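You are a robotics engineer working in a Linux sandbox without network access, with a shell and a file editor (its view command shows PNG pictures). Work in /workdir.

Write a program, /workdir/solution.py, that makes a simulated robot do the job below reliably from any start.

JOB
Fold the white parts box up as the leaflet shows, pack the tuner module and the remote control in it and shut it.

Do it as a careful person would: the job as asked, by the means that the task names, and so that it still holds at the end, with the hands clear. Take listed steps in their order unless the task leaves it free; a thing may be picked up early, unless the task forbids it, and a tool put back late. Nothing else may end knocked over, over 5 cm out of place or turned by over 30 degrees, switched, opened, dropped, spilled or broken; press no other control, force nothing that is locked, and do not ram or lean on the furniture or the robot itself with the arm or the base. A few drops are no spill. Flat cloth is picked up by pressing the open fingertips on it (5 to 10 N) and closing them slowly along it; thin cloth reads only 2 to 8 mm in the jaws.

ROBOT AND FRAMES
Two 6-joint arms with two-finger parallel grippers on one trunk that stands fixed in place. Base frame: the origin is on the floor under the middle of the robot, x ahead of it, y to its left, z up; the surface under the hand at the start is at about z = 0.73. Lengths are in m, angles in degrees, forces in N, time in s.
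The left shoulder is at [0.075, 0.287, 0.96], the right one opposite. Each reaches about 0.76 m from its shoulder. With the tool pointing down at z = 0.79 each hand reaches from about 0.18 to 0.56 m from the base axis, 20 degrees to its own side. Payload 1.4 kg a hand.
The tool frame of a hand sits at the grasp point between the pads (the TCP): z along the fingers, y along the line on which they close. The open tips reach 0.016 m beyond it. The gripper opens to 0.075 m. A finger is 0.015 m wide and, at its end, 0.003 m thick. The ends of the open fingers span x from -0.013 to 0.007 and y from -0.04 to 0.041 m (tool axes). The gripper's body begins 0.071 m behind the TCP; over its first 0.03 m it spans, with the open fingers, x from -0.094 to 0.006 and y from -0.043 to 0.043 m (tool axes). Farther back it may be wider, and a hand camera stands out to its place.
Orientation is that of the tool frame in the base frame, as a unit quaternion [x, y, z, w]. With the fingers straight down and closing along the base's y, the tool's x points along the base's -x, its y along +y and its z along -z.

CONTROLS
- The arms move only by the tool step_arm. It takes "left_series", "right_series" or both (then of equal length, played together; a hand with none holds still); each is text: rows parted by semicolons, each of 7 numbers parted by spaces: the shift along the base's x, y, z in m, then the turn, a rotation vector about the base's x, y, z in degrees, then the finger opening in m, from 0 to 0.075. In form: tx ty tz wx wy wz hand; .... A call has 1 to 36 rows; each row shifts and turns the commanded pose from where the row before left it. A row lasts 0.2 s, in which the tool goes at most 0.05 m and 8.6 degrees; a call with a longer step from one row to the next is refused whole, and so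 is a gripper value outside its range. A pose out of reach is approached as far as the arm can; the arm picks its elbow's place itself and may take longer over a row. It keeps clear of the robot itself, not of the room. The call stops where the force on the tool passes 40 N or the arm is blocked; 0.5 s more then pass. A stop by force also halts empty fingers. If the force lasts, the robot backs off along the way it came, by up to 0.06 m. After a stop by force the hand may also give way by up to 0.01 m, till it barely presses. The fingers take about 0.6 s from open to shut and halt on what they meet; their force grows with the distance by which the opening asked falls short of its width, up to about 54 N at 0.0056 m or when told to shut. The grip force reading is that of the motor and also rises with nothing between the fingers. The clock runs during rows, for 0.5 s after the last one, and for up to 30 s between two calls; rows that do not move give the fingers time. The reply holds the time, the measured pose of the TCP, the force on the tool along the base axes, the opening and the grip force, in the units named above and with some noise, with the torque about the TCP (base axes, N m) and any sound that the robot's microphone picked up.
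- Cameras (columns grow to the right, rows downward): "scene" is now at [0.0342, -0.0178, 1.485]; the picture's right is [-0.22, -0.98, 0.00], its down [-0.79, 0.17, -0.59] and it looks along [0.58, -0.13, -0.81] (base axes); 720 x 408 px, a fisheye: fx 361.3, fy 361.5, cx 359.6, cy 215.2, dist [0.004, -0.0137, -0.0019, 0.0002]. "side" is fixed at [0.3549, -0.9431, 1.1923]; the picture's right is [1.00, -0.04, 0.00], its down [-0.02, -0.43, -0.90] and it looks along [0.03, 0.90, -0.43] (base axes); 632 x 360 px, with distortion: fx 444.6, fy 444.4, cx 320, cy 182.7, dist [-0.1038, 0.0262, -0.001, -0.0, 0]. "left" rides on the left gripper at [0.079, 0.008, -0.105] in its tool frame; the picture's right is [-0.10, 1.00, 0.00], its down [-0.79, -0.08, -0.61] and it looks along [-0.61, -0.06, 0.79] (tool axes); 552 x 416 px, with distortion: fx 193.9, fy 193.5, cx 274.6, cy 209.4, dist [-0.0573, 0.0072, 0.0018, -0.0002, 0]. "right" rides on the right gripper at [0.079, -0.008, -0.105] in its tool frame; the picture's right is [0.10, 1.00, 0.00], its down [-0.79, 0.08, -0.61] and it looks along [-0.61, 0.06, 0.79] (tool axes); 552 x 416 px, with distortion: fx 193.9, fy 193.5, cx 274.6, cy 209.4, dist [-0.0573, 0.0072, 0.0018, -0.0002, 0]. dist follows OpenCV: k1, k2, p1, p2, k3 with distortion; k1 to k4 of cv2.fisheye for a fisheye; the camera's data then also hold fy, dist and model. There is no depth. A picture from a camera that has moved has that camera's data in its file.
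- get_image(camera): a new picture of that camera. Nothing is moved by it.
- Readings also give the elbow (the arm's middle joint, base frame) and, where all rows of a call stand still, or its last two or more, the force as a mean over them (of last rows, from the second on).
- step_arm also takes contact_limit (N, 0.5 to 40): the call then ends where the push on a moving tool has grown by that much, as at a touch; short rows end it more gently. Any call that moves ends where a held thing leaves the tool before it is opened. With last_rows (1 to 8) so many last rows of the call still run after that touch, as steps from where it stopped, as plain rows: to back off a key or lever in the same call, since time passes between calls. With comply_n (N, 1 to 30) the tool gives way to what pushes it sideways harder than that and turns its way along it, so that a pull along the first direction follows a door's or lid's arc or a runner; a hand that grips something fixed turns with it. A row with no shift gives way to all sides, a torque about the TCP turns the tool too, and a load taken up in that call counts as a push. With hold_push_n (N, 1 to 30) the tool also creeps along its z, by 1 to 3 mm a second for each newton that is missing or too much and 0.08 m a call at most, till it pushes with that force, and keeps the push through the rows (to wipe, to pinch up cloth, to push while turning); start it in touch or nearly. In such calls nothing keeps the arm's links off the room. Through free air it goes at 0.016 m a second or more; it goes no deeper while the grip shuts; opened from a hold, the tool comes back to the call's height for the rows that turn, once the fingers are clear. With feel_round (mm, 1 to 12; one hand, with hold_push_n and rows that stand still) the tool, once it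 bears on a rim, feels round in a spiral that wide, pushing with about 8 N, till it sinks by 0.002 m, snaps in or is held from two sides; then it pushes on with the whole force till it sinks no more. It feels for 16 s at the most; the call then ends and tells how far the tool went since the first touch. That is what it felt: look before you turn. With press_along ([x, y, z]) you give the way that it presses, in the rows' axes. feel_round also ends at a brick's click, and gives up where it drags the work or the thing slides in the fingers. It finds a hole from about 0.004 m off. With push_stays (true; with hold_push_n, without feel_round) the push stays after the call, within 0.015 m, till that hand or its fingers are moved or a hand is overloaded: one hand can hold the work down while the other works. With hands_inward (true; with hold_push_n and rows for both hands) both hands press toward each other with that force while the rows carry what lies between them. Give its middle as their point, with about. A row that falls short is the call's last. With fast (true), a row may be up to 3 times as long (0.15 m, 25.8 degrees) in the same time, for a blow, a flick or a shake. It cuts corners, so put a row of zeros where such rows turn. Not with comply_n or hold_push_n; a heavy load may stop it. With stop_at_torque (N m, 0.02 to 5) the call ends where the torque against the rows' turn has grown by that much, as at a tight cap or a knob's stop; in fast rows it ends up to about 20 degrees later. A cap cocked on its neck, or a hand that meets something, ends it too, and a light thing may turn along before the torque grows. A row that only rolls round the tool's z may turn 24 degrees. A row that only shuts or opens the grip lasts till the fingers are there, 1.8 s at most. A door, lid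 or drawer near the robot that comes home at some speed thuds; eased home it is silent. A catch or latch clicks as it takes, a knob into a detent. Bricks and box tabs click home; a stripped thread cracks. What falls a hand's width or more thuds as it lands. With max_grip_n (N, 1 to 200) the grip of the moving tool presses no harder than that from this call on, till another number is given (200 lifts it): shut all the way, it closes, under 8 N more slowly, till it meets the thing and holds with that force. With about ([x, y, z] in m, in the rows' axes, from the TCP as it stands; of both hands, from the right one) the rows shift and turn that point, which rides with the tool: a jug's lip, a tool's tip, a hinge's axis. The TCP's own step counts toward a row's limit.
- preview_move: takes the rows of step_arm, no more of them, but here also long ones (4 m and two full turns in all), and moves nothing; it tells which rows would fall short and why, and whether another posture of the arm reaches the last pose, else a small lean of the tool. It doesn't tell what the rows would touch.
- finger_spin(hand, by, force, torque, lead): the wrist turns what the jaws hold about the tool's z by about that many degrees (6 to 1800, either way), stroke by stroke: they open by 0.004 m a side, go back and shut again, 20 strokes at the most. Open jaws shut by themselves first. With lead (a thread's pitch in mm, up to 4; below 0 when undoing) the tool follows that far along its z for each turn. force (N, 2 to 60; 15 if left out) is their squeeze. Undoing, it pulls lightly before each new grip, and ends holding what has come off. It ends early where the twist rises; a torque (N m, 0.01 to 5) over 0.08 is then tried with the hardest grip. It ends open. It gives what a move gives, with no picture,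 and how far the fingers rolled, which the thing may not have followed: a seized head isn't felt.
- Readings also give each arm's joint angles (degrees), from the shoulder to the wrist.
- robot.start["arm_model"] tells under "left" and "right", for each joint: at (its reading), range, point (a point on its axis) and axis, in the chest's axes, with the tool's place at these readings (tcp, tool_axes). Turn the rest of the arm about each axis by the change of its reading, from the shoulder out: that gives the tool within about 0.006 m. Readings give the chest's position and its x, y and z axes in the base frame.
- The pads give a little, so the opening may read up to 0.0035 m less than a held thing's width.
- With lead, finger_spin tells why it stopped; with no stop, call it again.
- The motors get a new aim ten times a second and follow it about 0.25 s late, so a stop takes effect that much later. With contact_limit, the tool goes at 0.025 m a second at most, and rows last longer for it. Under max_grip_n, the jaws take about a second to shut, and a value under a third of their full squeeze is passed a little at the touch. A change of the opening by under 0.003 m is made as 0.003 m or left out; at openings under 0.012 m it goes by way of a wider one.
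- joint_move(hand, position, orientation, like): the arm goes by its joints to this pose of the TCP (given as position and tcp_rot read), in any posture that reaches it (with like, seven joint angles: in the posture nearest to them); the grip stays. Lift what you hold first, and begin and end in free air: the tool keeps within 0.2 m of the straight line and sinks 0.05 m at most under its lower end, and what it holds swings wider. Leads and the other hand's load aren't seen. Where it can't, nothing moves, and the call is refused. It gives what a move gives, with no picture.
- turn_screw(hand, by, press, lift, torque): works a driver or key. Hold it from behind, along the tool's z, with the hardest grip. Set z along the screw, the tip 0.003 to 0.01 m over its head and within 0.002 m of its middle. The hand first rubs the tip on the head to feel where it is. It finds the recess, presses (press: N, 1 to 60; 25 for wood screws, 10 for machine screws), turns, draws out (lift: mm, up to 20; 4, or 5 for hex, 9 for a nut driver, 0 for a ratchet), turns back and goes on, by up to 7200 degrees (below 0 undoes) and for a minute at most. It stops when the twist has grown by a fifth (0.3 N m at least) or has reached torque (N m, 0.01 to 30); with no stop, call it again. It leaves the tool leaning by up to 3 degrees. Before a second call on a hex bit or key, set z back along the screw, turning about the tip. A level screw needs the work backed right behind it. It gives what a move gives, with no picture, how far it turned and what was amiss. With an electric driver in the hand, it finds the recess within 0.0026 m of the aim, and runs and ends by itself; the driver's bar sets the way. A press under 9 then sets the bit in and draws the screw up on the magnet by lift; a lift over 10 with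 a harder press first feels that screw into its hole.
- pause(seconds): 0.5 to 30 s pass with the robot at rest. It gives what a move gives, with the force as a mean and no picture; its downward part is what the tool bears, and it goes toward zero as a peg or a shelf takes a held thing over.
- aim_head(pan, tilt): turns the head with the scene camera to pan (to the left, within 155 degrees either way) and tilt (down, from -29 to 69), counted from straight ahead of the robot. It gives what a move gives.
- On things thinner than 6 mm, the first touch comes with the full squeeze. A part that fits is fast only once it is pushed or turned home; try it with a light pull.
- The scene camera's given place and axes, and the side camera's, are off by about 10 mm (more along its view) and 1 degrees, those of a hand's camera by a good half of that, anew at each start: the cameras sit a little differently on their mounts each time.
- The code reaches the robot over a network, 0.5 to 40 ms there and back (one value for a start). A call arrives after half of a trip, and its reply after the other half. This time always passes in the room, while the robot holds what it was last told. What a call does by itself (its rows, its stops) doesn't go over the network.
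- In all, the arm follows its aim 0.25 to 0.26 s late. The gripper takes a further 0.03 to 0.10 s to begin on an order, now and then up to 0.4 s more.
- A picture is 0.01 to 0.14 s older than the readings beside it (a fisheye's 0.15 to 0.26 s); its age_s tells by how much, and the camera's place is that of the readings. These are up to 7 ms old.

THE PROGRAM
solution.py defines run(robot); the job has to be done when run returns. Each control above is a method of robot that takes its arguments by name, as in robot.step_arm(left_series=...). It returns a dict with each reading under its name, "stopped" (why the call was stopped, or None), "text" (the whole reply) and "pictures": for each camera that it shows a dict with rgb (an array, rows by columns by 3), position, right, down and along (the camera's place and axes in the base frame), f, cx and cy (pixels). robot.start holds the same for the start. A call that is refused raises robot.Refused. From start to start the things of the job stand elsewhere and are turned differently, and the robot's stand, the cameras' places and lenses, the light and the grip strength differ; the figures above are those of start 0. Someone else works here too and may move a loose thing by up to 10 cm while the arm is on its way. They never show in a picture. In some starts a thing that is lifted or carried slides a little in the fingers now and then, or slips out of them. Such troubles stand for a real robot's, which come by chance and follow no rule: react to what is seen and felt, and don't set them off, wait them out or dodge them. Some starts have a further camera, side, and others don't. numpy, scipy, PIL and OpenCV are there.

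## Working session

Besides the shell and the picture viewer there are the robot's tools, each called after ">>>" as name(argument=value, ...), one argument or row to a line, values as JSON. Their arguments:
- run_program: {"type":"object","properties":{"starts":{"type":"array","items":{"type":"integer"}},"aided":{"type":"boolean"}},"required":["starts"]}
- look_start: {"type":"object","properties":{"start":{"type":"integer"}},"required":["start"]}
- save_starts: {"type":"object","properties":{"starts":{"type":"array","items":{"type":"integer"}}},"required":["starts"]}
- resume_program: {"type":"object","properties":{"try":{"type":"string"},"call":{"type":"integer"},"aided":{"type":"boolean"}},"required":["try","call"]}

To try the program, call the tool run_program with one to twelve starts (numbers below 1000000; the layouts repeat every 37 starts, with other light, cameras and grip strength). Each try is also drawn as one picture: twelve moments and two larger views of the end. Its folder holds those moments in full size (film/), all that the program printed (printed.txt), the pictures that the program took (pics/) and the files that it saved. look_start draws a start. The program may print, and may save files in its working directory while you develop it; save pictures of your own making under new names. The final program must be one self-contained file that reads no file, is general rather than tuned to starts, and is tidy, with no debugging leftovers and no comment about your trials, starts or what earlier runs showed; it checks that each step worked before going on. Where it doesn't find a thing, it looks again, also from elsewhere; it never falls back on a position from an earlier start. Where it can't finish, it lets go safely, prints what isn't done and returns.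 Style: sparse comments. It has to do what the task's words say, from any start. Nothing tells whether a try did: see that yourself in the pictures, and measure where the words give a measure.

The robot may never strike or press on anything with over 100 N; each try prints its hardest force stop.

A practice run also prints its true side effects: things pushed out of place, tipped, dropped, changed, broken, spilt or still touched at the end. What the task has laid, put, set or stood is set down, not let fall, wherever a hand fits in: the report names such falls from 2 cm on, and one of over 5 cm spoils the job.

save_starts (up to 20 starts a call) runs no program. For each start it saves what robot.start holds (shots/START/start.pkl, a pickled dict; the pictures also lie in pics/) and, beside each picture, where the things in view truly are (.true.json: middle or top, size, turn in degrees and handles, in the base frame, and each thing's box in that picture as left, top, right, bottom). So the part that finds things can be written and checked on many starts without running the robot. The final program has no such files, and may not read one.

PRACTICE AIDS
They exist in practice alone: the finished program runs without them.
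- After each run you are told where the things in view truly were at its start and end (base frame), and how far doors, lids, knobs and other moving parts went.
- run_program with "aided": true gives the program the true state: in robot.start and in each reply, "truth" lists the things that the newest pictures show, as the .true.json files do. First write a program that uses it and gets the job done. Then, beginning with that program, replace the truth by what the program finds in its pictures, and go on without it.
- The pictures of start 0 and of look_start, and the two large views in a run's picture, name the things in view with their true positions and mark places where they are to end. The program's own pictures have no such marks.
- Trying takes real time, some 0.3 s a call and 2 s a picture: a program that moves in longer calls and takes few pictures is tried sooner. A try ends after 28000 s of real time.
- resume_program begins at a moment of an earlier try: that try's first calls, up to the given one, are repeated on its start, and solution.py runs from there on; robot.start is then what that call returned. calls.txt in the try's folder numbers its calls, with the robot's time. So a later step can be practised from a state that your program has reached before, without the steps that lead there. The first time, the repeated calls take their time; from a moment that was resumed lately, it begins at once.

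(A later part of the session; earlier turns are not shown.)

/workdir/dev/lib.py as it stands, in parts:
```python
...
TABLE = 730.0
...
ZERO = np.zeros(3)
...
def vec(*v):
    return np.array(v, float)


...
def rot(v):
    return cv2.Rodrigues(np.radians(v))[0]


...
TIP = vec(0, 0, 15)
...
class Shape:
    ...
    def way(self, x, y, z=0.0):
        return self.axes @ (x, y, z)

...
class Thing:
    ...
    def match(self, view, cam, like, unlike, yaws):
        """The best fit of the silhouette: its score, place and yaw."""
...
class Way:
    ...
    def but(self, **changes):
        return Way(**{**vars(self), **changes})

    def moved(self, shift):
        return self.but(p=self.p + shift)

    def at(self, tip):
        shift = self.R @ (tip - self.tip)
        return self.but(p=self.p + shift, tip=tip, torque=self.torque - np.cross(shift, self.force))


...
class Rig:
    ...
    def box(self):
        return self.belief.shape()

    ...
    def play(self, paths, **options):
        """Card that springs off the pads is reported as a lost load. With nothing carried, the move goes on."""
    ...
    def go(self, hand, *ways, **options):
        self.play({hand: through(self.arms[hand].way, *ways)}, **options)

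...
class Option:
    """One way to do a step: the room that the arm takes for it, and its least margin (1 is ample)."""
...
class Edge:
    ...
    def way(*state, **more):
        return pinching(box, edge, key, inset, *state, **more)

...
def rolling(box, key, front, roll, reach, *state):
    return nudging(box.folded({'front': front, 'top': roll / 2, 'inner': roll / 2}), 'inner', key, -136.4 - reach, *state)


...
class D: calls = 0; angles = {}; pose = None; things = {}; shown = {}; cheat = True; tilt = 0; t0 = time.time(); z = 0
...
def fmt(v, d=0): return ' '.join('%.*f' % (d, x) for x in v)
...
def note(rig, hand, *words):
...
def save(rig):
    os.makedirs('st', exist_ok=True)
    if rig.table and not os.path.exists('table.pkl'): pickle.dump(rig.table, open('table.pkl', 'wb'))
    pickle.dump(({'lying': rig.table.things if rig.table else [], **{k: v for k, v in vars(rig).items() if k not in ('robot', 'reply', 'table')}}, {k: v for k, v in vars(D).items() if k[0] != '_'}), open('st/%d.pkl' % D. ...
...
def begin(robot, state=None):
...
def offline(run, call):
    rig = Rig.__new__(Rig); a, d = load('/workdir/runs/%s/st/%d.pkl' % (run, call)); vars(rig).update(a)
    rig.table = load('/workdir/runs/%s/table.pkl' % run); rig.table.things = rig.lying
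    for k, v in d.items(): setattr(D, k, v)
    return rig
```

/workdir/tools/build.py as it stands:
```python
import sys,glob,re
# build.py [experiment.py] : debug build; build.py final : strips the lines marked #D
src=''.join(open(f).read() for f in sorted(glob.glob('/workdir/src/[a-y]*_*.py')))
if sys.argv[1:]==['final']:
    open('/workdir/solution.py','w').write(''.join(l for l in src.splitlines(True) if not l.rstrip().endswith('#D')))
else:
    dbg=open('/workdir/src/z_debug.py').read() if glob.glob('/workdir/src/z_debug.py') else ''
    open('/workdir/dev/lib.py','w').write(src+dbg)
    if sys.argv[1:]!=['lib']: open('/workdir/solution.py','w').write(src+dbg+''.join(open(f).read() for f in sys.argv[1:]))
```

View /workdir/runs/067_start82/film.png

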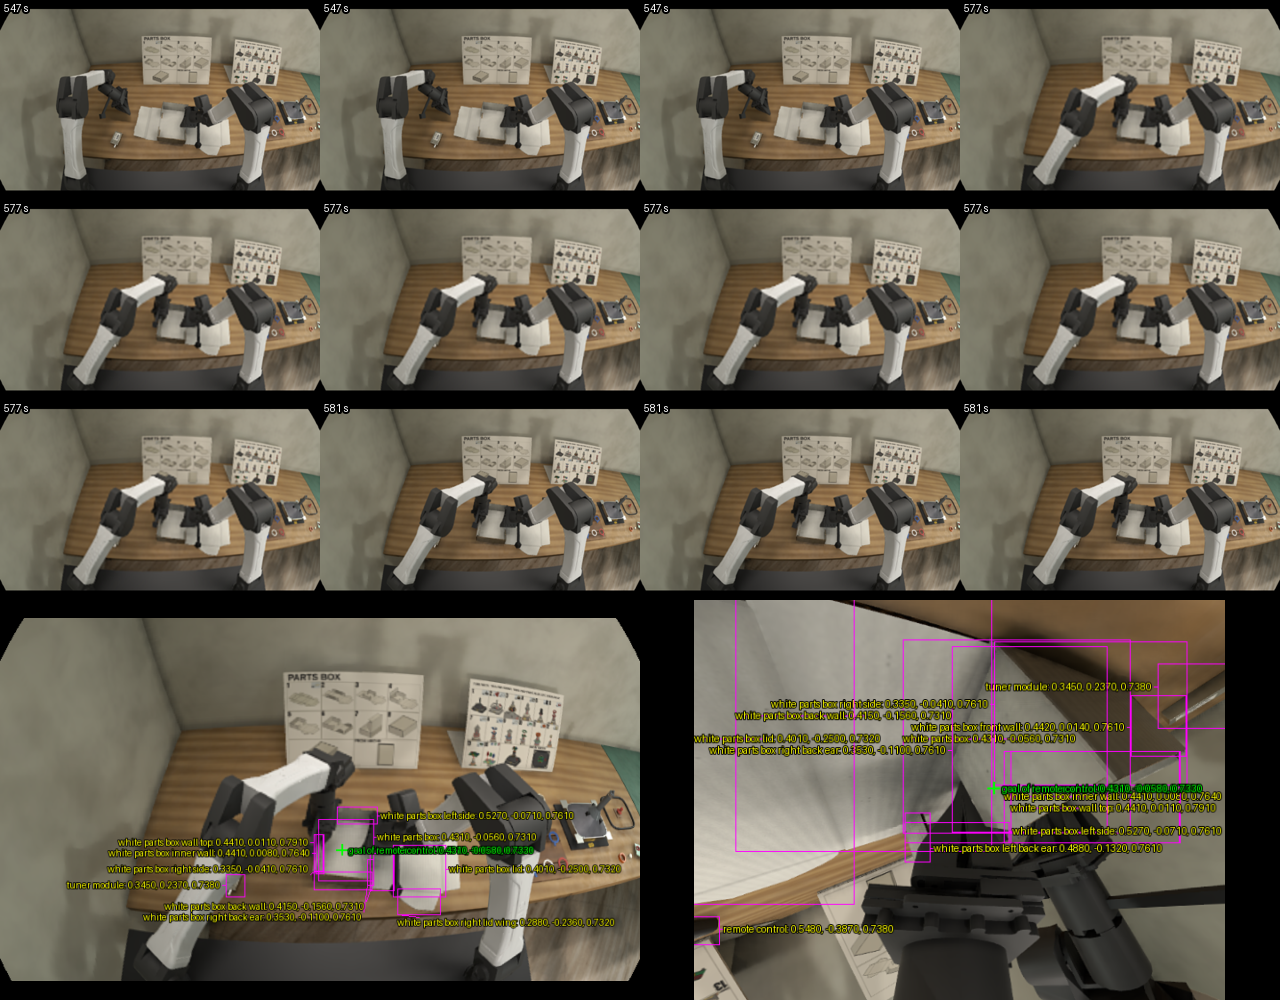

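```bash
cd /workdir; sed -n 112,131p src/a_arm.py; ls runs/065_start75/pics | grep side | head -3; ls runs/*/pics/*side* | head -5; python - <<'E'
from PIL import Image
im=Image.open('/workdir/start0/pics/000_side.png'); print(im.size)
im.crop((200,0,460,200)).resize((1040,800),Image.BICUBIC).save('/workdir/view/g.png')
E
```

```text
def jacobian(hand, q, tip=ZERO):
    points, axes, p, R = chain(hand, q)
    return np.c_[np.cross(axes, p + R @ tip - points), axes].T


def hand_shape():
    """Balls that cover a gripper: place, radius, and which finger they ride on. The camera comes last."""
    balls = []
    for z, r, xs in ((11, 4, (2, -2)), (3, 5, (1, -7)), (-8, 7, (0, -10, -17)), (-22, 9, (-2, -16, -29)),
                     (-40, 11, (-4, -24, -44)), (-58, 13, (-7, -30, -55, -78))):
        balls += [(x, s * r * 0.8, z, r, s) for x in xs for s in (1, -1)]
    balls += [(x, y, -76, 14, 0) for x in (-8, -44, -80) for y in (-32, 0, 32)]
    balls += [(-44, 0, z, 35, 0) for z in (-105, -135, -165)] + [(-86, 0, -98, 17, 0)]
    balls += [(x, 0, -122, 10, 0) for x in (5, 25, 45, 65)] + [(88, 0, -119, 24, 0)]
    return np.array(balls, float)


HAND = hand_shape()
BARE = len(HAND) - 5
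000_side.json
000_side.png
runs/003_start3/pics/000_side.json
runs/003_start3/pics/000_side.png
runs/004_start3/pics/000_side.json
runs/004_start3/pics/000_side.png
runs/004_start3/pics/035_side.json
(632, 360)
```

View /workdir/view/g.png

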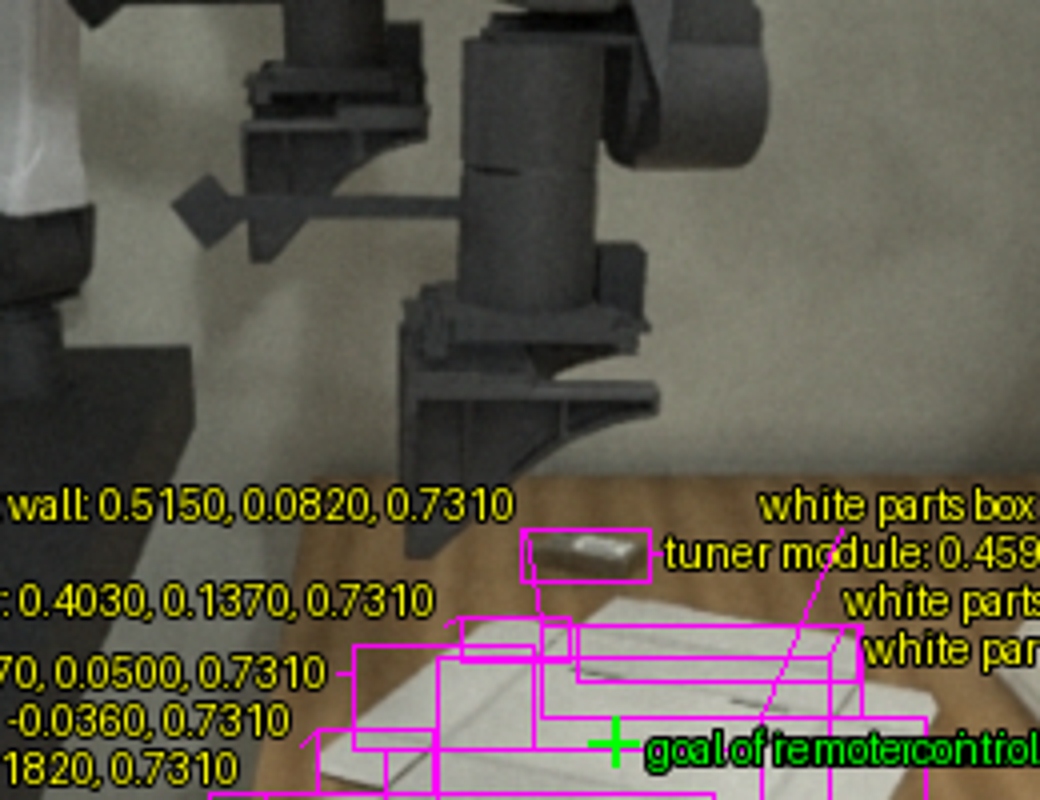

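```bash
cd /workdir; cat > exp/e.py <<'E'
def show(rig, hand, *w):
    D.shown = {k: v for k, v in D.shown.items() if k not in ('top', 'inner', 'front', 'left side', 'right side')}
    note(rig, hand, *w, 'grip', rig.reply[hand + '_grip_force'])
def run(robot):
    rig = begin(robot, ('065_start82', 277))
    hand, key = 'left', (0, 1, 0)
    astride = rolling(rig.box, key, 90, 180, 42, 0, 10).at(TIP).but(opening=16.0)
    rig.play({hand: [astride.moved(Z * 10)] * 3}, max_grip_n=200); show(rig, hand, 'caged')
    low = rolling(rig.box, (40, 1, -25), 90, 180, 32, 0, 10).at(TIP).but(opening=16.0)
    rig.go(hand, low); show(rig, hand, 'pitched')
    rig.go(hand, low.moved(-Z * 8)); show(rig, hand, 'lower')
    palm = low.moved(-Z * 8).at(vec(-88, 0, -71))
    print((palm.p - rig.box.origin) @ rig.box.axes)
    rig.play({hand: [palm.but(opening=0.0)] * 5}, max_grip_n=8); show(rig, hand, 'squeezed')
    for f in (8, 14, 20, 26):
        rig.go(hand, palm.but(opening=0.0, force=-Z * f)); show(rig, hand, 'press', f)
E
python tools/build.py exp/e.py; python tools/build.py lib; cat > /tmp/palm.py <<'E'
import sys,re,glob
sys.path.insert(0,'/workdir/dev')
from lib import *
import lib
for f in sorted(glob.glob('/workdir/runs/06[135]*/log.txt')):
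    for l in open(f):
        m=re.match(r'(\d+) == roll the front wall over the ears \((\w+), (\S+), (\S+), (\S+)\)', l)
        if m:
            run=f.split('/')[-2]; call=max(int(p.split('/')[-1][:-4]) for p in glob.glob('/workdir/runs/%s/st/*.pkl'%run) if int(p.split('/')[-1][:-4])<=int(m[1]))
            rig=offline(run,call); rig.failed=set(); hand=m[2]; side=int(m[4]); out=[]
            for pitch in (-15,-20,-25,-30):
                w=rolling(rig.box,(40*side,side,pitch),90,180,40,0,10).at(vec(-88,0,-71)).but(force=-Z*20)
                out.append('%.2f'%Option(rig,hand,(),[w],[]).margin)
            print(run,m.groups()[1:],fmt(rig.box.origin[:2]),out); break
E
OMP_NUM_THREADS=1 python /tmp/palm.py
```

```text
061_start37 ('left', '0', '1', '0') 368 6 ['1.20', '1.20', '1.02', '0.12']
061_start41 ('right', '0', '-1', '0') 399 4 ['1.20', '1.20', '0.98', '0.01']
061_start55 ('left', '0', '1', '0') 402 28 ['1.20', '1.20', '0.92', '-1.02']
061_start71 ('right', '0', '-1', '0') 390 -3 ['1.20', '1.20', '1.20', '0.87']
063_start37 ('left', '0', '1', '0') 395 3 ['1.20', '1.20', '1.13', '0.24']
063_start49 ('left', '-20', '1', '0') 393 144 ['1.20', '1.20', '1.20', '1.20']
063_start50 ('left', '0', '1', '0') 392 1 ['1.20', '1.20', '1.20', '0.49']
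063_start55 ('left', '0', '1', '0') 404 26 ['1.20', '1.20', '1.19', '0.32']
063_start63 ('left', '0', '1', '0') 389 -6 ['1.20', '1.20', '0.84', '-1.03']
063_start68 ('right', '0', '-1', '12') 406 109 ['0.25', '-1.59', '-1.59', '-1.83']
063_start71 ('right', '0', '-1', '0') 390 -1 ['1.20', '1.20', '1.20', '0.84']
065_start75 ('left', '0', '1', '0') 404 144 ['1.20', '1.20', '1.20', '1.13']
065_start77 ('left', '0', '1', '0') 387 21 ['1.20', '1.20', '1.05', '0.24']
065_start79 ('left', '0', '1', '0') 399 22 ['1.20', '1.20', '0.97', '0.11']
065_start80 ('left', '0', '1', '0') 375 171 ['1.20', '1.20', '1.20', '1.20']
065_start81 ('left', '0', '1', '0') 385 27 ['1.20', '1.20', '1.20', '0.63']
065_start82 ('left', '0', '1', '0') 430 -50 ['0.15', '-1.60', '-1.83', '-2.18']
065_start84 ('left', '0', '1', '0') 423 6 ['1.20', '0.58', '-1.69', '-2.67']
065_start88 ('right', '0', '-1', '0') 399 -20 ['1.20', '1.20', '1.10', '0.22']
065_start89 ('left', '0', '1', '0') 390 -7 ['1.20', '1.20', '1.17', '0.33']
```

>>> resume_program(
  try="065_start82",
  call=277,
  aided=true,
)

```text
start 82: the program crashed; ended at 565 s after 1 calls; force stops 0; side effects: parts box is still touched; parts box front is still touched; parts box inner is still touched; picture: runs/070_start82/film.png
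truly, at the start (base frame, m): white parts box middle [0.449, -0.049, 0.731], turned -135.0 degrees; tuner module middle [0.345, 0.237, 0.738], turned -107.0 degrees; white parts box inside top [0.451, -0.05, 0.733], turned -135.0 degrees; remote control middle [0.548, -0.387, 0.738], turned 84.0 degrees; green magnet ring middle [0.338, -0.536, 0.745], turned -78.0 degrees; blue magnet ring middle [0.338, -0.602, 0.745], turned -78.0 degrees; white parts box inner wall middle [0.333, 0.068, 0.731], turned to -0.0 degrees (shut 90.0, open 0.0); white parts box wall top middle [0.356, 0.045, 0.731], turned to -0.0 degrees (shut 90.0, open 0.0); white parts box front wall middle [0.378, 0.022, 0.731], turned to -0.0 degrees (shut 90.0, open 0.0); spacer ring middle [0.343, -0.669, 0.745], turned -90.0 degrees; ring board middle [0.388, -0.635, 0.737], turned -90.0 degrees; red magnet ring middle [0.433, -0.6, 0.745], turned -105.0 degrees; spacer ring middle [0.438, -0.535, 0.745], turned -90.0 degrees; white parts box left front ear middle [0.47, 0.109, 0.731], turned to -0.0 degrees (shut 90.0, open 0.0); white parts box right front ear middle [0.292, -0.068, 0.731], turned to -0.0 degrees (shut 90.0, open 0.0); green magnet ring middle [0.433, -0.668, 0.745], turned -105.0 degrees
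truly, at the end (base frame, m): white parts box middle [0.431, -0.057, 0.731], turned 171.0 degrees; tuner module middle [0.345, 0.237, 0.738], turned -107.0 degrees; white parts box inside top [0.43, -0.058, 0.733], turned 171.0 degrees; remote control middle [0.548, -0.387, 0.738], turned 84.0 degrees; white parts box inner wall middle [0.44, 0.004, 0.766], turned to 119.9 degrees (shut 90.0, open 0.0); white parts box front wall middle [0.442, 0.014, 0.761], turned to 90.2 degrees (shut 90.0, open 0.0); white parts box wall top middle [0.441, 0.011, 0.792], turned to 50.7 degrees (shut 90.0, open 0.0); white parts box back wall middle [0.415, -0.156, 0.731], turned to 0.1 degrees (shut 90.0, open 0.0); white parts box right front ear middle [0.374, 0.021, 0.762], turned to 89.8 degrees (shut 90.0, open 0.0); white parts box right back ear middle [0.353, -0.11, 0.762], turned to 96.4 degrees (shut 90.0, open 0.0); white parts box left back ear middle [0.488, -0.133, 0.762], turned to 93.9 degrees (shut 90.0, open 0.0); white parts box right side middle [0.334, -0.042, 0.761], turned to 87.7 degrees (shut 90.0, open 0.0); white parts box left side middle [0.527, -0.072, 0.761], turned to 87.6 degrees (shut 90.0, open 0.0); white parts box lid middle [0.4, -0.251, 0.732], turned to -0.1 degrees (shut 90.0, open 0.0); white parts box right lid wing middle [0.288, -0.236, 0.732], turned to 0.1 degrees (shut 90.0, open 0.0); white parts box left lid wing middle [0.512, -0.271, 0.732], turned to 0.1 degrees (shut 90.0, open 0.0)
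truly, parts that move: white parts box inner wall turns from 90 (shut) to 0 (open) degrees: -0 at the start, -0 to 121 on the way, 119.9 at the end; white parts box wall top turns from 90 (shut) to 0 (open) degrees: -0 at the start, -0 to 58.4 on the way, 50.7 at the end; white parts box front wall turns from 90 (shut) to 0 (open) degrees: -0 at the start, -0 to 90.5 on the way, 90.2 at the end; white parts box left front ear turns from 90 (shut) to 0 (open) degrees: -0 at the start, -0 to -0 on the way, -0 at the end; white parts box right front ear turns from 90 (shut) to 0 (open) degrees: -0 at the start, -0 to 90 on the way, 89.8 at the end; white parts box back wall turns from 90 (shut) to 0 (open) degrees: 0.1 at the start, 0.1 to 0.1 on the way, 0.1 at the end; white parts box right back ear turns from 90 (shut) to 0 (open) degrees: 96.4 at the start, 96.4 to 96.4 on the way, 96.4 at the end; white parts box left back ear turns from 90 (shut) to 0 (open) degrees: 93.9 at the start, 93.9 to 93.9 on the way, 93.9 at the end
Traceback (most recent call last):
  File "solution.py", line 2191, in run
    rig.go(hand, low); show(rig, hand, 'pitched')
    ~~~~~~^^^^^^^^^^^
  File "solution.py", line 884, in go
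    self.play({hand: through(self.arms[hand].way, *ways)}, **options)
    ~~~~~~~~~^^^^^^^^^^^^^^^^^^^^^^^^^^^^^^^^^^^^^^^^^^^^^^^^^^^^^^^^
  File "solution.py", line 873, in play
    stop, paths = self.attempt(paths, **options)
                  ~~~~~~~~~~~~^^^^^^^^^^^^^^^^^^
  File "solution.py", line 2117, in attempt
    def attempt(rig, *a, **k): r = _attempt(rig, *a, **k); save(rig); return r
                                   ~~~~~~~~^^^^^^^^^^^^^^
  File "solution.py", line 841, in attempt
    poses = {hand: [self.arms[hand].command, *self.arms[hand].commands(ways)] for hand, ways in paths.items()}
                   ^^^^^^^^^^^^^^^^^^^^^^^^^^^^^^^^^^^^^^^^^^^^^^^^^^^^^^^^^^
  File "solution.py", line 797, in commands
    raise Trouble(f'the {self.hand} hand does not reach its aim')
<run_path>.Trouble: the left hand does not reach its aim
```

```bash
cd /workdir; cut -c1-200 runs/070_start82/log.txt
```

```text
278 caged grip 2.4 | l tip -1 -66 28 err -1 4 -0 F -0 -1 -0 g 14.3 | inner 120 top 51 front 90 Rside 88 Lside 88
```

```bash
cd /workdir; sed -i "s/'065_start82', 277/'065_start79', 250/" exp/e.py; python tools/build.py exp/e.py; ls runs/065_start79/st/250.pkl
```

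```text
runs/065_start79/st/250.pkl
```

>>> resume_program(
  try="065_start79",
  call=250,
  aided=true,
)

```text
start 79: the program ran to its end; ended at 527 s after 8 calls; force stops 0; side effects: parts box is still touched; parts box front is still touched; parts box inner is still touched; parts box roll is still touched; picture: runs/071_start79/film.png
truly, at the start (base frame, m): white parts box middle [0.44, 0.106, 0.731], turned 165.0 degrees; tuner module middle [0.508, 0.433, 0.738], turned 137.0 degrees; white parts box inside top [0.44, 0.104, 0.733], turned 165.0 degrees; remote control middle [0.445, -0.348, 0.738], turned 84.0 degrees; green magnet ring middle [0.338, -0.486, 0.745], turned -78.0 degrees; blue magnet ring middle [0.338, -0.552, 0.745], turned -78.0 degrees; spacer ring middle [0.438, -0.485, 0.745], turned -90.0 degrees; red magnet ring middle [0.433, -0.55, 0.745], turned -105.0 degrees; spacer ring middle [0.343, -0.619, 0.745], turned -90.0 degrees; ring board middle [0.388, -0.585, 0.737], turned -90.0 degrees; green magnet ring middle [0.433, -0.618, 0.745], turned -105.0 degrees; red magnet ring middle [0.338, -0.686, 0.745], turned -78.0 degrees; white parts box right front ear middle [0.344, 0.233, 0.731], turned to -0.0 degrees (shut 90.0, open 0.0); white parts box lid flap middle [0.366, -0.172, 0.731], turned to -0.0 degrees (shut 90.0, open 0.0); blue magnet ring middle [0.433, -0.684, 0.745], turned -105.0 degrees; magnet carrier middle [0.578, -0.5, 0.751], turned -90.0 degrees
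truly, at the end (base frame, m): white parts box middle [0.389, 0.028, 0.731], turned 179.0 degrees; tuner module middle [0.508, 0.433, 0.738], turned 137.0 degrees; white parts box inside top [0.389, 0.026, 0.733], turned 179.0 degrees; remote control middle [0.445, -0.348, 0.738], turned 84.0 degrees; white parts box inner wall middle [0.391, 0.093, 0.764], turned to 120.0 degrees (shut 90.0, open 0.0); white parts box front wall middle [0.391, 0.099, 0.761], turned to 90.4 degrees (shut 90.0, open 0.0); white parts box wall top middle [0.391, 0.096, 0.791], turned to 59.5 degrees (shut 90.0, open 0.0); white parts box back wall middle [0.387, -0.073, 0.731], turned to 0.1 degrees (shut 90.0, open 0.0); white parts box right front ear middle [0.323, 0.098, 0.762], turned to 90.0 degrees (shut 90.0, open 0.0); white parts box right back ear middle [0.32, -0.035, 0.761], turned to 97.1 degrees (shut 90.0, open 0.0); white parts box left back ear middle [0.456, -0.038, 0.761], turned to 97.2 degrees (shut 90.0, open 0.0); white parts box left front ear middle [0.459, 0.095, 0.762], turned to 90.0 degrees (shut 90.0, open 0.0); white parts box right side middle [0.292, 0.03, 0.761], turned to 87.9 degrees (shut 90.0, open 0.0); white parts box left side middle [0.487, 0.026, 0.761], turned to 87.9 degrees (shut 90.0, open 0.0); white parts box lid middle [0.385, -0.168, 0.732], turned to -0.1 degrees (shut 90.0, open 0.0); white parts box right lid wing middle [0.271, -0.169, 0.732], turned to 0.1 degrees (shut 90.0, open 0.0)
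truly, parts that move: white parts box right front ear turns from 90 (shut) to 0 (open) degrees: -0 at the start, -20.7 to 144.8 on the way, 90 at the end; white parts box lid flap turns from 90 (shut) to 0 (open) degrees: -0 at the start, -0 to -0 on the way, 0 at the end; white parts box right side turns from 90 (shut) to 0 (open) degrees: -0 at the start, -0 to 145.6 on the way, 87.9 at the end; white parts box inner wall turns from 90 (shut) to 0 (open) degrees: -0 at the start, -0 to 122.8 on the way, 120 at the end; white parts box wall top turns from 90 (shut) to 0 (open) degrees: -0 at the start, -0.1 to 59.5 on the way, 59.5 at the end; white parts box front wall turns from 90 (shut) to 0 (open) degrees: -0 at the start, -0.2 to 90.5 on the way, 90.4 at the end; white parts box right lid wing turns from 90 (shut) to 0 (open) degrees: 0 at the start, 0 to 0.1 on the way, 0.1 at the end; white parts box lid turns from 90 (shut) to 0 (open) degrees: -0 at the start, -0.1 to 0.1 on the way, -0.1 at the end
```

```bash
cd /workdir; cut -c1-200 runs/071_start79/log.txt
```

```text
251 caged grip 2.6 | l tip -1 -65 28 err -1 5 0 F -0 -1 -2 g 15.9 | Rside 88 inner 118 top 50 front 90 Lside 88
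252 pitched grip 2.5 | l tip 16 -64 28 err -30 6 -2 F 5 -0 -1 g 16.1 | Rside 88 inner 122 top 47 front 90 Lside 88
253 lower grip 2.3 | l tip 24 -63 24 err -22 7 2 F 6 -0 -4 g 15.9 | Rside 88 inner 122 top 48 front 90 Lside 88
[-70.7 -69.7  62.9]
254 squeezed grip 35.1 | l tip -88 -67 73 err -17 3 10 F 4 0 -5 g 8.5 | Rside 88 inner 123 top 56 front 90 Lside 88
255 press 8 grip 34.3 | l tip -88 -67 73 err -17 2 10 F 4 0 -12 g 8.5 | Rside 88 inner 121 top 58 front 90 Lside 88
256 press 14 grip 34.6 | l tip -87 -67 72 err -17 2 9 F 3 1 -18 g 8.5 | Rside 88 inner 121 top 59 front 90 Lside 88
257 press 20 grip 34.6 | l tip -85 -68 69 err -15 1 7 F 3 1 -23 g 8.5 | Rside 88 inner 120 top 59 front 90 Lside 88
258 press 26 grip 34.8 | l tip -84 -69 64 err -13 1 2 F 2 1 -28 g 8.5 | Rside 88 inner 120 top 60 front 90 Lside 88
```

```bash
cd /workdir; cat > exp/e.py <<'E'
def show(rig, hand, *w):
    D.shown = {k: v for k, v in D.shown.items() if k not in ('top', 'inner', 'front', 'left side', 'right side')}
    note(rig, hand, *w, 'grip', rig.reply[hand + '_grip_force'])
def run(robot):
    rig = begin(robot, ('065_start79', 250))
    hand, key = 'left', (0, 1, 0)
    astride = rolling(rig.box, key, 90, 180, 42, 0, 10).at(TIP).but(opening=16.0)
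    rig.play({hand: [astride.moved(Z * 10)] * 3}, max_grip_n=200); show(rig, hand, 'caged')
    low = rolling(rig.box, (40, 1, -22), 90, 180, 36, 0, 10).at(TIP).but(opening=16.0, force=rig.box.way(5, 0))
    rig.go(hand, low); show(rig, hand, 'pitched')
    palm = low.at(vec(-85, 0, -71))
    palm = palm.but(p=palm.p + Z * (TABLE + 62 - palm.p[2]), force=ZERO, torque=ZERO)
    print((palm.p - rig.box.origin) @ rig.box.axes)
    rig.go(hand, palm.but(force=-Z * 8)); show(rig, hand, 'lower')
    for f in (14, 20, 26):
        rig.go(hand, palm.but(force=-Z * f)); show(rig, hand, 'press', f)
    for g in (12, 9, 6):
        rig.play({hand: [palm.but(force=-Z * f, opening=float(g))] * 4}); show(rig, hand, 'close', g)
    for k in range(3):
        rig.go(hand, *[palm.but(R=rot(rig.box.way(lean, 0)) @ palm.R, opening=0.0, force=-Z * 20) for lean in (7, -7, 0)], max_grip_n=25); show(rig, hand, 'rock')
E
python tools/build.py exp/e.py
```

```text
(no output)
```

>>> resume_program(
  try="065_start79",
  call=250,
  aided=true,
)

```text
start 79: the program crashed; ended at 528 s after 9 calls; force stops 0; side effects: parts box is still touched; parts box front is still touched; parts box inner is still touched; parts box roll is still touched; picture: runs/072_start79/film.png
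truly, at the start (base frame, m): white parts box middle [0.44, 0.106, 0.731], turned 165.0 degrees; tuner module middle [0.508, 0.433, 0.738], turned 137.0 degrees; white parts box inside top [0.44, 0.104, 0.733], turned 165.0 degrees; remote control middle [0.445, -0.348, 0.738], turned 84.0 degrees; green magnet ring middle [0.338, -0.486, 0.745], turned -78.0 degrees; blue magnet ring middle [0.338, -0.552, 0.745], turned -78.0 degrees; spacer ring middle [0.438, -0.485, 0.745], turned -90.0 degrees; red magnet ring middle [0.433, -0.55, 0.745], turned -105.0 degrees; spacer ring middle [0.343, -0.619, 0.745], turned -90.0 degrees; ring board middle [0.388, -0.585, 0.737], turned -90.0 degrees; green magnet ring middle [0.433, -0.618, 0.745], turned -105.0 degrees; red magnet ring middle [0.338, -0.686, 0.745], turned -78.0 degrees; white parts box right front ear middle [0.344, 0.233, 0.731], turned to -0.0 degrees (shut 90.0, open 0.0); white parts box lid flap middle [0.366, -0.172, 0.731], turned to -0.0 degrees (shut 90.0, open 0.0); blue magnet ring middle [0.433, -0.684, 0.745], turned -105.0 degrees; magnet carrier middle [0.578, -0.5, 0.751], turned -90.0 degrees
truly, at the end (base frame, m): white parts box middle [0.387, 0.028, 0.733], turned 179.0 degrees; tuner module middle [0.508, 0.433, 0.738], turned 137.0 degrees; white parts box inside top [0.386, 0.026, 0.734], turned 179.0 degrees; remote control middle [0.445, -0.348, 0.738], turned 84.0 degrees; white parts box right front ear middle [0.32, 0.097, 0.763], turned to 89.9 degrees (shut 90.0, open 0.0); white parts box inner wall middle [0.388, 0.092, 0.764], turned to 110.1 degrees (shut 90.0, open 0.0); white parts box front wall middle [0.388, 0.099, 0.762], turned to 90.0 degrees (shut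 90.0, open 0.0); white parts box wall top middle [0.388, 0.096, 0.792], turned to 68.6 degrees (shut 90.0, open 0.0); white parts box back wall middle [0.385, -0.073, 0.733], turned to 0.1 degrees (shut 90.0, open 0.0); white parts box left back ear middle [0.454, -0.038, 0.762], turned to 97.2 degrees (shut 90.0, open 0.0); white parts box right back ear middle [0.318, -0.036, 0.763], turned to 97.0 degrees (shut 90.0, open 0.0); white parts box right side middle [0.289, 0.03, 0.763], turned to 88.3 degrees (shut 90.0, open 0.0); white parts box left side middle [0.484, 0.026, 0.761], turned to 88.3 degrees (shut 90.0, open 0.0); white parts box lid middle [0.383, -0.168, 0.733], turned to -0.1 degrees (shut 90.0, open 0.0); white parts box left lid wing middle [0.497, -0.174, 0.732], turned to 0.4 degrees (shut 90.0, open 0.0); white parts box right lid wing middle [0.269, -0.17, 0.734], turned to 0.1 degrees (shut 90.0, open 0.0)
truly, parts that move: white parts box right front ear turns from 90 (shut) to 0 (open) degrees: -0 at the start, -0 to 90 on the way, 89.9 at the end; white parts box lid flap turns from 90 (shut) to 0 (open) degrees: -0 at the start, -0 to -0 on the way, -0 at the end; white parts box inner wall turns from 90 (shut) to 0 (open) degrees: 121 at the start, 96.3 to 121.8 on the way, 110.1 at the end; white parts box front wall turns from 90 (shut) to 0 (open) degrees: 90.5 at the start, 89.2 to 90.5 on the way, 90 at the end; white parts box wall top turns from 90 (shut) to 0 (open) degrees: 58.5 at the start, 46.6 to 74.9 on the way, 68.6 at the end; white parts box back wall turns from 90 (shut) to 0 (open) degrees: 0.1 at the start, 0.1 to 0.2 on the way, 0.1 at the end; white parts box right back ear turns from 90 (shut) to 0 (open) degrees: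 97.1 at the start, 97 to 97.1 on the way, 97 at the end; white parts box left back ear turns from 90 (shut) to 0 (open) degrees: 97.2 at the start, 97.2 to 97.2 on the way, 97.2 at the end
Traceback (most recent call last):
  File "solution.py", line 2199, in run
    rig.play({hand: [palm.but(force=-Z * f, opening=float(g))] * 4}); show(rig, hand, 'close', g)
    ~~~~~~~~^^^^^^^^^^^^^^^^^^^^^^^^^^^^^^^^^^^^^^^^^^^^^^^^^^^^^^^^
  File "solution.py", line 881, in play
    raise Trouble(f'a move was cut short: {stop}')
<run_path>.Trouble: a move was cut short: stopped in row 1 (left hand): the arm was blocked; the commanded pose is now the measured one
```

```bash
cd /workdir; cut -c1-200 runs/072_start79/log.txt
```

```text
251 caged grip 2.6 | l tip -1 -65 28 err -1 5 0 F -0 -1 -2 g 15.9 | Rside 88 inner 118 top 50 front 90 Lside 88
252 pitched grip 2.5 | l tip 44 -64 29 err -2 6 3 F 5 -1 -1 g 16.1 | Rside 88 inner 122 top 47 front 90 Lside 88
[-65.5 -69.7  62. ]
253 lower grip 1.4 | l tip -67 -67 74 err -1 3 12 F -1 -1 -15 g 15.9 | Rside 88 inner 117 top 52 front 90 Lside 88
254 press 14 grip 1.6 | l tip -67 -66 73 err -1 3 11 F -1 -1 -21 g 15.9 | Rside 88 inner 114 top 56 front 90 Lside 88
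255 press 20 grip 3.5 | l tip -66 -68 70 err -1 2 8 F -1 -1 -26 g 16.1 | Rside 88 inner 102 top 69 front 89 Lside 88
   256 >> ['stopped in row 2 (left hand): the held thing left the tool; the commanded pose is now the measured one'] ['4 -3 3', '2 -1 1']
258 press 26 grip 2.6 | l tip -64 -69 64 err 1 1 2 F -1 -1 -30 g 16.1 | Rside 88 inner 96 top 75 front 89 Lside 88
   259 >> ['stopped in row 1 (left hand): the arm was blocked; the commanded pose is now the measured one'] ['4 -3 4', '1 -1 0']
```

```bash
cd /workdir; grep -n -A22 "== fold in" runs/065_start76/log.txt | cut -c1-220 | head -50; echo; grep -v "VISION.*{}$" runs/065_start84/log.txt | grep -A26 -m1 "== fold in" | cut -c1-220
```

```text
39:139 == fold in the left front ear (left, 1, 0, 3, 0) (right, 0 50 3, -130, 10, 90) 0.36 at 369 96 179 |
40-Trying again to fold in the left front ear: the left front ear jammed.
41-   152 ROUTE left gaps 68 114 -14 at [0 0 3] of 19
42-   153 >> ['left hand out of reach, approached as far as the arm can: row 1 (row 1: the arm would meet the other arm; short by 0.013 m and 4.0 degrees)'] 
43-Stopped, as a move was cut short: out of reach. Not done: fold in the left front ear, fold in the left back ear, fold in the right front ear, fold in the right back ear, bend the top of the front wall, roll the front 
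44-   158 ROUTE left gaps 146 156 -1 at [0 3 2] of 19
45-160 END {RFear: -3.8, Rside: 84.3, front: -0.0, top: 1.1, RBear: -4.1, Lwing: 0.2, Lside: 90.4, LFear: 35.3, LBear: -28.7, back: 0.1, inner: 1.3, lid: -0.1, Rwing: 0.1, flap: 0.0} real 1054 cpu 23 | Lside 90 LFear 35

126 == fold in the right front ear (left, -1, 41, 3, 0) (right, 0 50 3, -50, 10, -90) 1.00 at 413 20 179 |
Trying again to fold in the right front ear: the right front ear jammed.
   145 VISION scene True 0.80 -8.4 -20.9 -2.8 {'RFear': '-28/4'}
145 == fold in the right front ear (left, 1, 30, 3, 0) (right, 0 50 3, -50, 10, -90) 1.00 at 419 8 171 | RFear 4 | box moved 14 -10 -8 tilt 0
154 cracked | l tip 58 -83 21 err -1 3 0 F -0 1 -0 g 44.8 | RFear 72 Rside 83
156 swept | l tip 63 -52 23 err 5 3 0 F -0 2 -1 g 53.4 | RFear 118
157 top | l tip 77 -35 23 err -0 -2 -1 F -0 1 -1 g 27.5 | RFear 150 Rside 81
159 up | l tip 30 -93 84 err -0 1 -1 F 1 -2 2 g 57.3 | RFear 89
163 == fold in the right back ear (right, -1, 41, 3, 0) (left, 0 -50 3, 50, 10, 90) 0.37 at 421 7 171 |
   172 >> ['stopped in row 10 (right hand): the force on the tool passed its limit at 40 N (the readings are from after the stop); the commanded pose is now the measured one'] ['2 -1 0', '0 -1 -1']
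Trying again to fold in the right back ear: a move was cut short: stopped in row 10 (right hand): the force on the tool passed its limit at 40 N (the readings are from after the stop); the commanded pose is now the measu
   182 VISION scene True 0.76 -9.7 -24.6 -2.3 {'RBear': '-29/-22'}
182 == fold in the right back ear (right, -1, 41, 3, 0) (left, 0 -50 3, 50, 10, 90) 0.40 at 422 6 171 | RBear -22 | box moved 5 2 -1 tilt 0
Trying again to fold in the right back ear: the right back ear jammed.
   201 VISION scene True 0.79 -6.1 -24.3 -3.5 {'Rside': '83/91', 'RBear': '-21/5'}
201 == fold in the right back ear (right, -1, 41, 3, 0) (left, 0 -50 3, 50, 10, 90) 0.76 at 426 7 170 | Rside 91 RBear 5
   205 VISION left True 0.67 -6.0 -24.6 -3.5 {'Rside': '83/91'}
   209 VISION right True 0.62 -6.0 -24.5 -3.5 {'Rside': '84/91'}
210 cracked | r tip 54 82 24 err -5 -5 3 F -0 -2 -2 g 44.8 | RBear 75
212 swept | r tip 58 49 25 err -0 -6 2 F -1 -4 -4 g 53.1 | Rside 86 RBear 117
213 top | r tip 85 32 22 err -3 4 -2 F -1 -5 -5 g 15.4 | RBear 162
215 up | r tip 31 93 83 err -0 -0 -2 F 1 2 1 g 56.6 | Rside 84 RBear 97
218 nudged | r tip 94 21 42 err -3 1 0 F -3 1 1 g 40.0 | Rside 92
219 left | r tip 112 20 84 err -0 0 -1 F 0 0 0 g 39.7 |
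221 == fold in the left front ear (left, 1, 15, 3, 0) (right, 0 100 3, -90, 10, 45) 0.30 at 428 5 170 |
230 cracked | l tip -55 -82 18 err 4 4 -3 F 1 1 1 g 45.1 | back 2 Lside 82 LFear 70 | box moved -6 -2 3 tilt 2
232 swept | l tip -61 -50 27 err -3 5 4 F -0 2 -1 g 53.4 | back 0 Lside 79 LFear 120
```

```bash
cd /workdir; tail -14 runs/065_start85/log.txt | cut -c1-250; echo; cut -c1-250 runs/065_start83/log.txt; cat src/j_place.py
```

```text
35 pinch from 19 inset 13 top 74 end 57 wait 0.0 | l tip -82 -1 69 err 1 -1 -6 F -0 -1 3 g 74.9 | Lside 28 | box moved -4 1 1 tilt 0
44 pinch from 28 inset 16 top 87 end 52 wait 0.0 | l tip -80 -1 72 err 1 -1 -3 F -0 -1 3 g 74.6 | Lside 38
53 pinch from 38 inset 21 top 150 end 14 wait 0.0 | l tip -35 -0 72 err 0 -0 -3 F 0 0 0 g 74.9 | Lside 64
55 == crease the left side (left, 45, 90, -10, 0) (right, 55 50 3, -90, 10, 45) 1.00 at 436 116 185 |
   64 >> ['left hand out of reach, approached as far as the arm can: row 19 (row 19: the arm would meet the other arm; short by 0.006 m and 1.0 degrees)'] 
Trying again to crease the left side: a move was cut short: out of reach.
   69 ROUTE left gaps 78 187 -36 at [0 0 3] of 21
   70 >> ['left hand out of reach, approached as far as the arm can: row 2 (row 2: the arm would meet the other arm; short by 0.011 m and 4.0 degrees)'] 
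Stopped, as a move was cut short: out of reach. Not done: crease the left side, bend up the right side, crease the right side, fold in the left front ear, fold in the left back ear, fold in the right front ear, fold in the right back ear, bend the to
   72 >> ['left hand out of reach, approached as far as the arm can: row 5 (row 5: the arm would meet the other arm; short by 0.027 m and 0.0 degrees)'] 
   74 >> ['left hand out of reach, approached as far as the arm can: row 4 (row 4: the arm would meet the other arm; short by 0.006 m and 0.0 degrees)'] 
   76 >> ['left hand out of reach, approached as far as the arm can: row 4 (row 4: the arm would meet the other arm; short by 0.006 m and 0.0 degrees)'] 
   80 ROUTE left gaps 89 196 8 at [0 0 4] of 19
82 END {flap: 0.0, inner: -0.0, RFear: 0.1, top: -0.1, front: 0.2, Rside: 0.2, Rwing: 0.0, Lside: 73.7, LBear: -1.0, LFear: -1.0, back: 0.1, Lwing: 0.2, lid: -0.1, RBear: 0.1} real 532 cpu 8 | Lside 74

   4 VISION scene True 0.85 -13.0 -2.6 -0.2 {}
7 table ((295.0), (695.0)) |
   7 SEEN tuner  scene True 0.78 at 420 327 err 6 -2 -2 z 0 tilt 0
   7 SEEN remote scene True 0.67 at 400 -240 err -8 -2 -2 z 0 tilt 0
Trying again to bend up the right side: there is no place where the hands can bend up the right side.
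   13 VISION scene True 0.88 -4.7 -1.4 -0.5 {}
Trying again to bend up the right side: there is no place where the hands can bend up the right side.
   21 VISION scene True 0.88 -4.7 -1.5 -0.5 {}
Trying again to bend up the right side: there is no place where the hands can bend up the right side.
   29 VISION scene True 0.88 -4.7 -1.5 -0.5 {}
Trying again to bend up the right side: there is no place where the hands can bend up the right side.
   37 VISION scene True 0.88 -4.7 -1.5 -0.5 {}
Trying again to bend up the right side: there is no place where the hands can bend up the right side.
   45 VISION scene True 0.88 -4.7 -1.5 -0.5 {}
Trying again to bend up the right side: there is no place where the hands can bend up the right side.
   53 VISION scene True 0.88 -4.8 -1.5 -0.5 {}
Stopped, as it failed to bend up the right side. Not done: bend up the right side, crease the right side, bend up the left side, crease the left side, fold in the right front ear, fold in the right back ear, fold in the left front ear, fold in the le
57 END {Rwing: 0.0, flap: -0.0, lid: -0.0, RBear: 0.0, back: -0.0, Rside: -0.0, Lwing: 0.0, LBear: 0.0, RFear: -0.0, Lside: 0.0, front: -0.0, top: -0.0, inner: -0.0} real 232 cpu 7 |


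# ---------------------------------------------------------------- moving the box

def gripping(box, key, opening, off=0.0):
    """A side wall between the fingers."""
    wall, place, side, pitch = key[:4]
    edge = EDGES[wall]
    along = box.way(*edge.along)
    camera = azimuth(along * side)
    R = rot(along * (90 - box.angles[wall])) @ attitude(camera, camera, pitch)
    spot = box.on(NAMES.index(wall), edge.middle + edge.along * place + edge.out * 34 + Z * CARD / 2)
    return Way(spot - R[:, 2] * off, R, TIP, opening)


def place_of(box):
    return vec(*box.origin[:2], box.yaw)


def toward(box, goal, share):
    return Shape(*(place_of(box) + share * np.subtract(goal, place_of(box))), box.angles)


def standing_sides(box):
    return [wall for wall in ('right side', 'left side') if box.angles[wall] > 45]


def shift(rig, goal):
    """Slides the box toward a place by one of its side walls."""
    box, options = rig.box, []
    for wall, share in itertools.product(standing_sides(box), (1, 0.6, 0.3)):
        middle, last = toward(box, goal, share / 2), toward(box, goal, share)
        cards = [shape.shadow([wall]) for shape in (box, last)]
        for hand, *key in itertools.product(HANDS, [wall], (0, -25, 25), (1, -1), (0, -20, 20, 35), [share]):
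            ways = [gripping(box, key, 34, off) for off in (0, 55)]
            option = Option(rig, hand, key, ways, cards[0], 2.5 * (1 - share) + abs(key[1]) / 100 + abs(key[3]) / 100)
            if option.margin > 0:
                option.limit(Option(rig, hand, key, [gripping(last, key, 34, off) for off in (0, 55)], cards[1]).margin,
                             Option(rig, hand, key, [gripping(middle, key, 3)], []).margin, 0.6)
            options.append(option)
    margin, option = best(options)
    hand, key, share = option.hand, option.key, option.key[4]
    note(rig, None, 'SHIFT', fmt(place_of(box)), '->', fmt(goal), hand, key, round(margin, 2))  #D
    if margin < 0:
        raise Trouble('the box cannot be taken by a wall')
    rig.park(other(hand))
    rig.approach(hand, gripping(box, key, 34, 55))
    box = rig.box
    rig.go(hand, gripping(box, key, 34, 35), gripping(box, key, 34))
    change = share * (goal - place_of(box))
    count = int(max(norm(change[:2]) / 12, abs(change[2]) / 3)) + 3
    last, rows = toward(box, goal, share), [gripping(toward(box, goal, t), key, 0.0) for t in np.linspace(0, share, count)]
    rig.belief.x[SLOTS['box']] = place_of(last)
    rig.belief.doubt(SLOTS['box'], (5, 5, 3))
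    rig.play({hand: rows[:1] * 5 + rows + rows[-1:]}, max_grip_n=25)
    note(rig, hand, 'shifted')  #D
    free = gripping(last, key, 30)
    rig.play({hand: [free] * 3 + line(free, gripping(last, key, 30, 65), 4)}, max_grip_n=200)
    rig.look(hand)


def drag(rig, goal):
    """Draws the flat blank toward a place under a fingertip, which slips by about a third."""
    box = rig.box
    move = vec(*goal[:2], TABLE) - box.origin
    way = move / norm(move)
    move = way * min(norm(move), 60)
    spot = (*(box.axes.T @ -move)[:2] / 2, CARD)
    options = [option for hand in HANDS for option in holders(rig, box, hand, [spot], [], 10)]
    for option in options:
        option.limit(Option(rig, option.hand, (), [holding(box, option.key, 10).moved(move * 1.5)], []).margin)
    margin, option = best(options)
    hand = option.hand
    note(rig, None, 'DRAG', fmt(place_of(box)), '->', fmt(goal), hand, option.key[1:], round(margin, 2))  #D
    if margin < 0:
        raise Trouble('the box is out of reach')
    rig.park(other(hand))
    hold(rig, option, 10)
    pull = rig.arms[hand].way.but(force=way * 4 - Z * 10)
    rig.belief.x[SLOTS['box']] += move
    rig.belief.doubt(SLOTS['box'], (15, 15, 3))
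    rig.play({hand: line(rig.arms[hand].way, pull, 4) + line(pull, pull.moved(move * 1.5), 16)})
    release(rig, hand)
    rig.look(hand)


def places(rig, box):
    """Where the box can be slid to, those first that suit the arms best. Its own place counts for more."""
    side, edge, here = -1 if cos(box.yaw) > 0 else 1, rig.table.edge, tuple(place_of(box))

    def cost(place):
        x, y, yaw = place
        off = norm(((x - 398) / 35, (y * side + 5) / 60, wrap(yaw - 90 - side * 89) / 9))
        return off + max(edge + 100 - x, 0) / 45 - 0.8 * (place == here)

    def room(shape):
        return rig.table.room(shape.cloud()[::3]).min()

    yaws = [box.yaw + wrap(90 + side * (89 + turn) - box.yaw) for turn in range(-21, 15, 7)] if standing_sides(box) else [box.yaw]
    now = room(box)
    for place in sorted([here, *itertools.product(range(353, 500, 15), np.arange(-205, 220, 25) * side, yaws)], key=cost):
        if place == here or place[0] > edge + 55 and room(toward(box, place, 1)) > 22 and all(
                room(toward(box, place, share)) > min(now - 3, 10) for share in (0.15, 0.4, 0.7)):
            yield place


def choose_place(rig, steps):
    """A place where all these steps are within easy reach, or else the first of them."""
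    box = rig.box
    here, free = tuple(place_of(box)), list(itertools.islice(places(rig, box), 120))

    @functools.cache
    def ease(place, k):
        shape = Shape(*place, box.angles).folded({name: angle for step in steps[:k] for name, angle in step.usual.items()})
        return steps[k].plan(rig, shape)[0] / steps[k].need * (2.5 if place == here else 1)

    for count, bar, tries in ((len(steps), 1, 40), (2, 1, 60), (1, 1, 120), (1, 0.2, 120)):
        order = list(range(len(steps)))[:count]
        for place in free[:tries] + [here]:
            failed = next((k for k in order if ease(place, k) < bar), None)
            if failed is None:
                return None if place == here else place
            order.sort(key=lambda k: k != failed)
    raise Trouble(f'there is no place where the hands can {steps[0].name}')


def arrange(rig, steps, eager):
    """The options for the first of these steps, once the box stands where they can be done."""
    for _ in range(4):
        margin, *options = steps[0].plan(rig, rig.box)
        goal = choose_place(rig, steps) if eager or margin < 0.3 * steps[0].need else None
        if goal is None:
            break
        for _ in range(3):
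            off = goal - place_of(rig.box)
            if norm(off[:2]) > 8 or abs(off[2]) > 2.5 or not _:
                (shift if standing_sides(rig.box) else drag)(rig, goal)
        eager = False
    margin, *options = steps[0].plan(rig, rig.box) if goal else (margin, *options)
    if margin < 0:
        raise Trouble(f'the hands do not reach to {steps[0].name}')
    note(rig, None, '==', steps[0].name, *[(o.hand, *(fmt(np.ravel(k)) if not isinstance(k, str) else k for k in o.key)) for o in options], '%.2f' % margin, 'at', fmt(place_of(rig.box)))  #D
    return options
```

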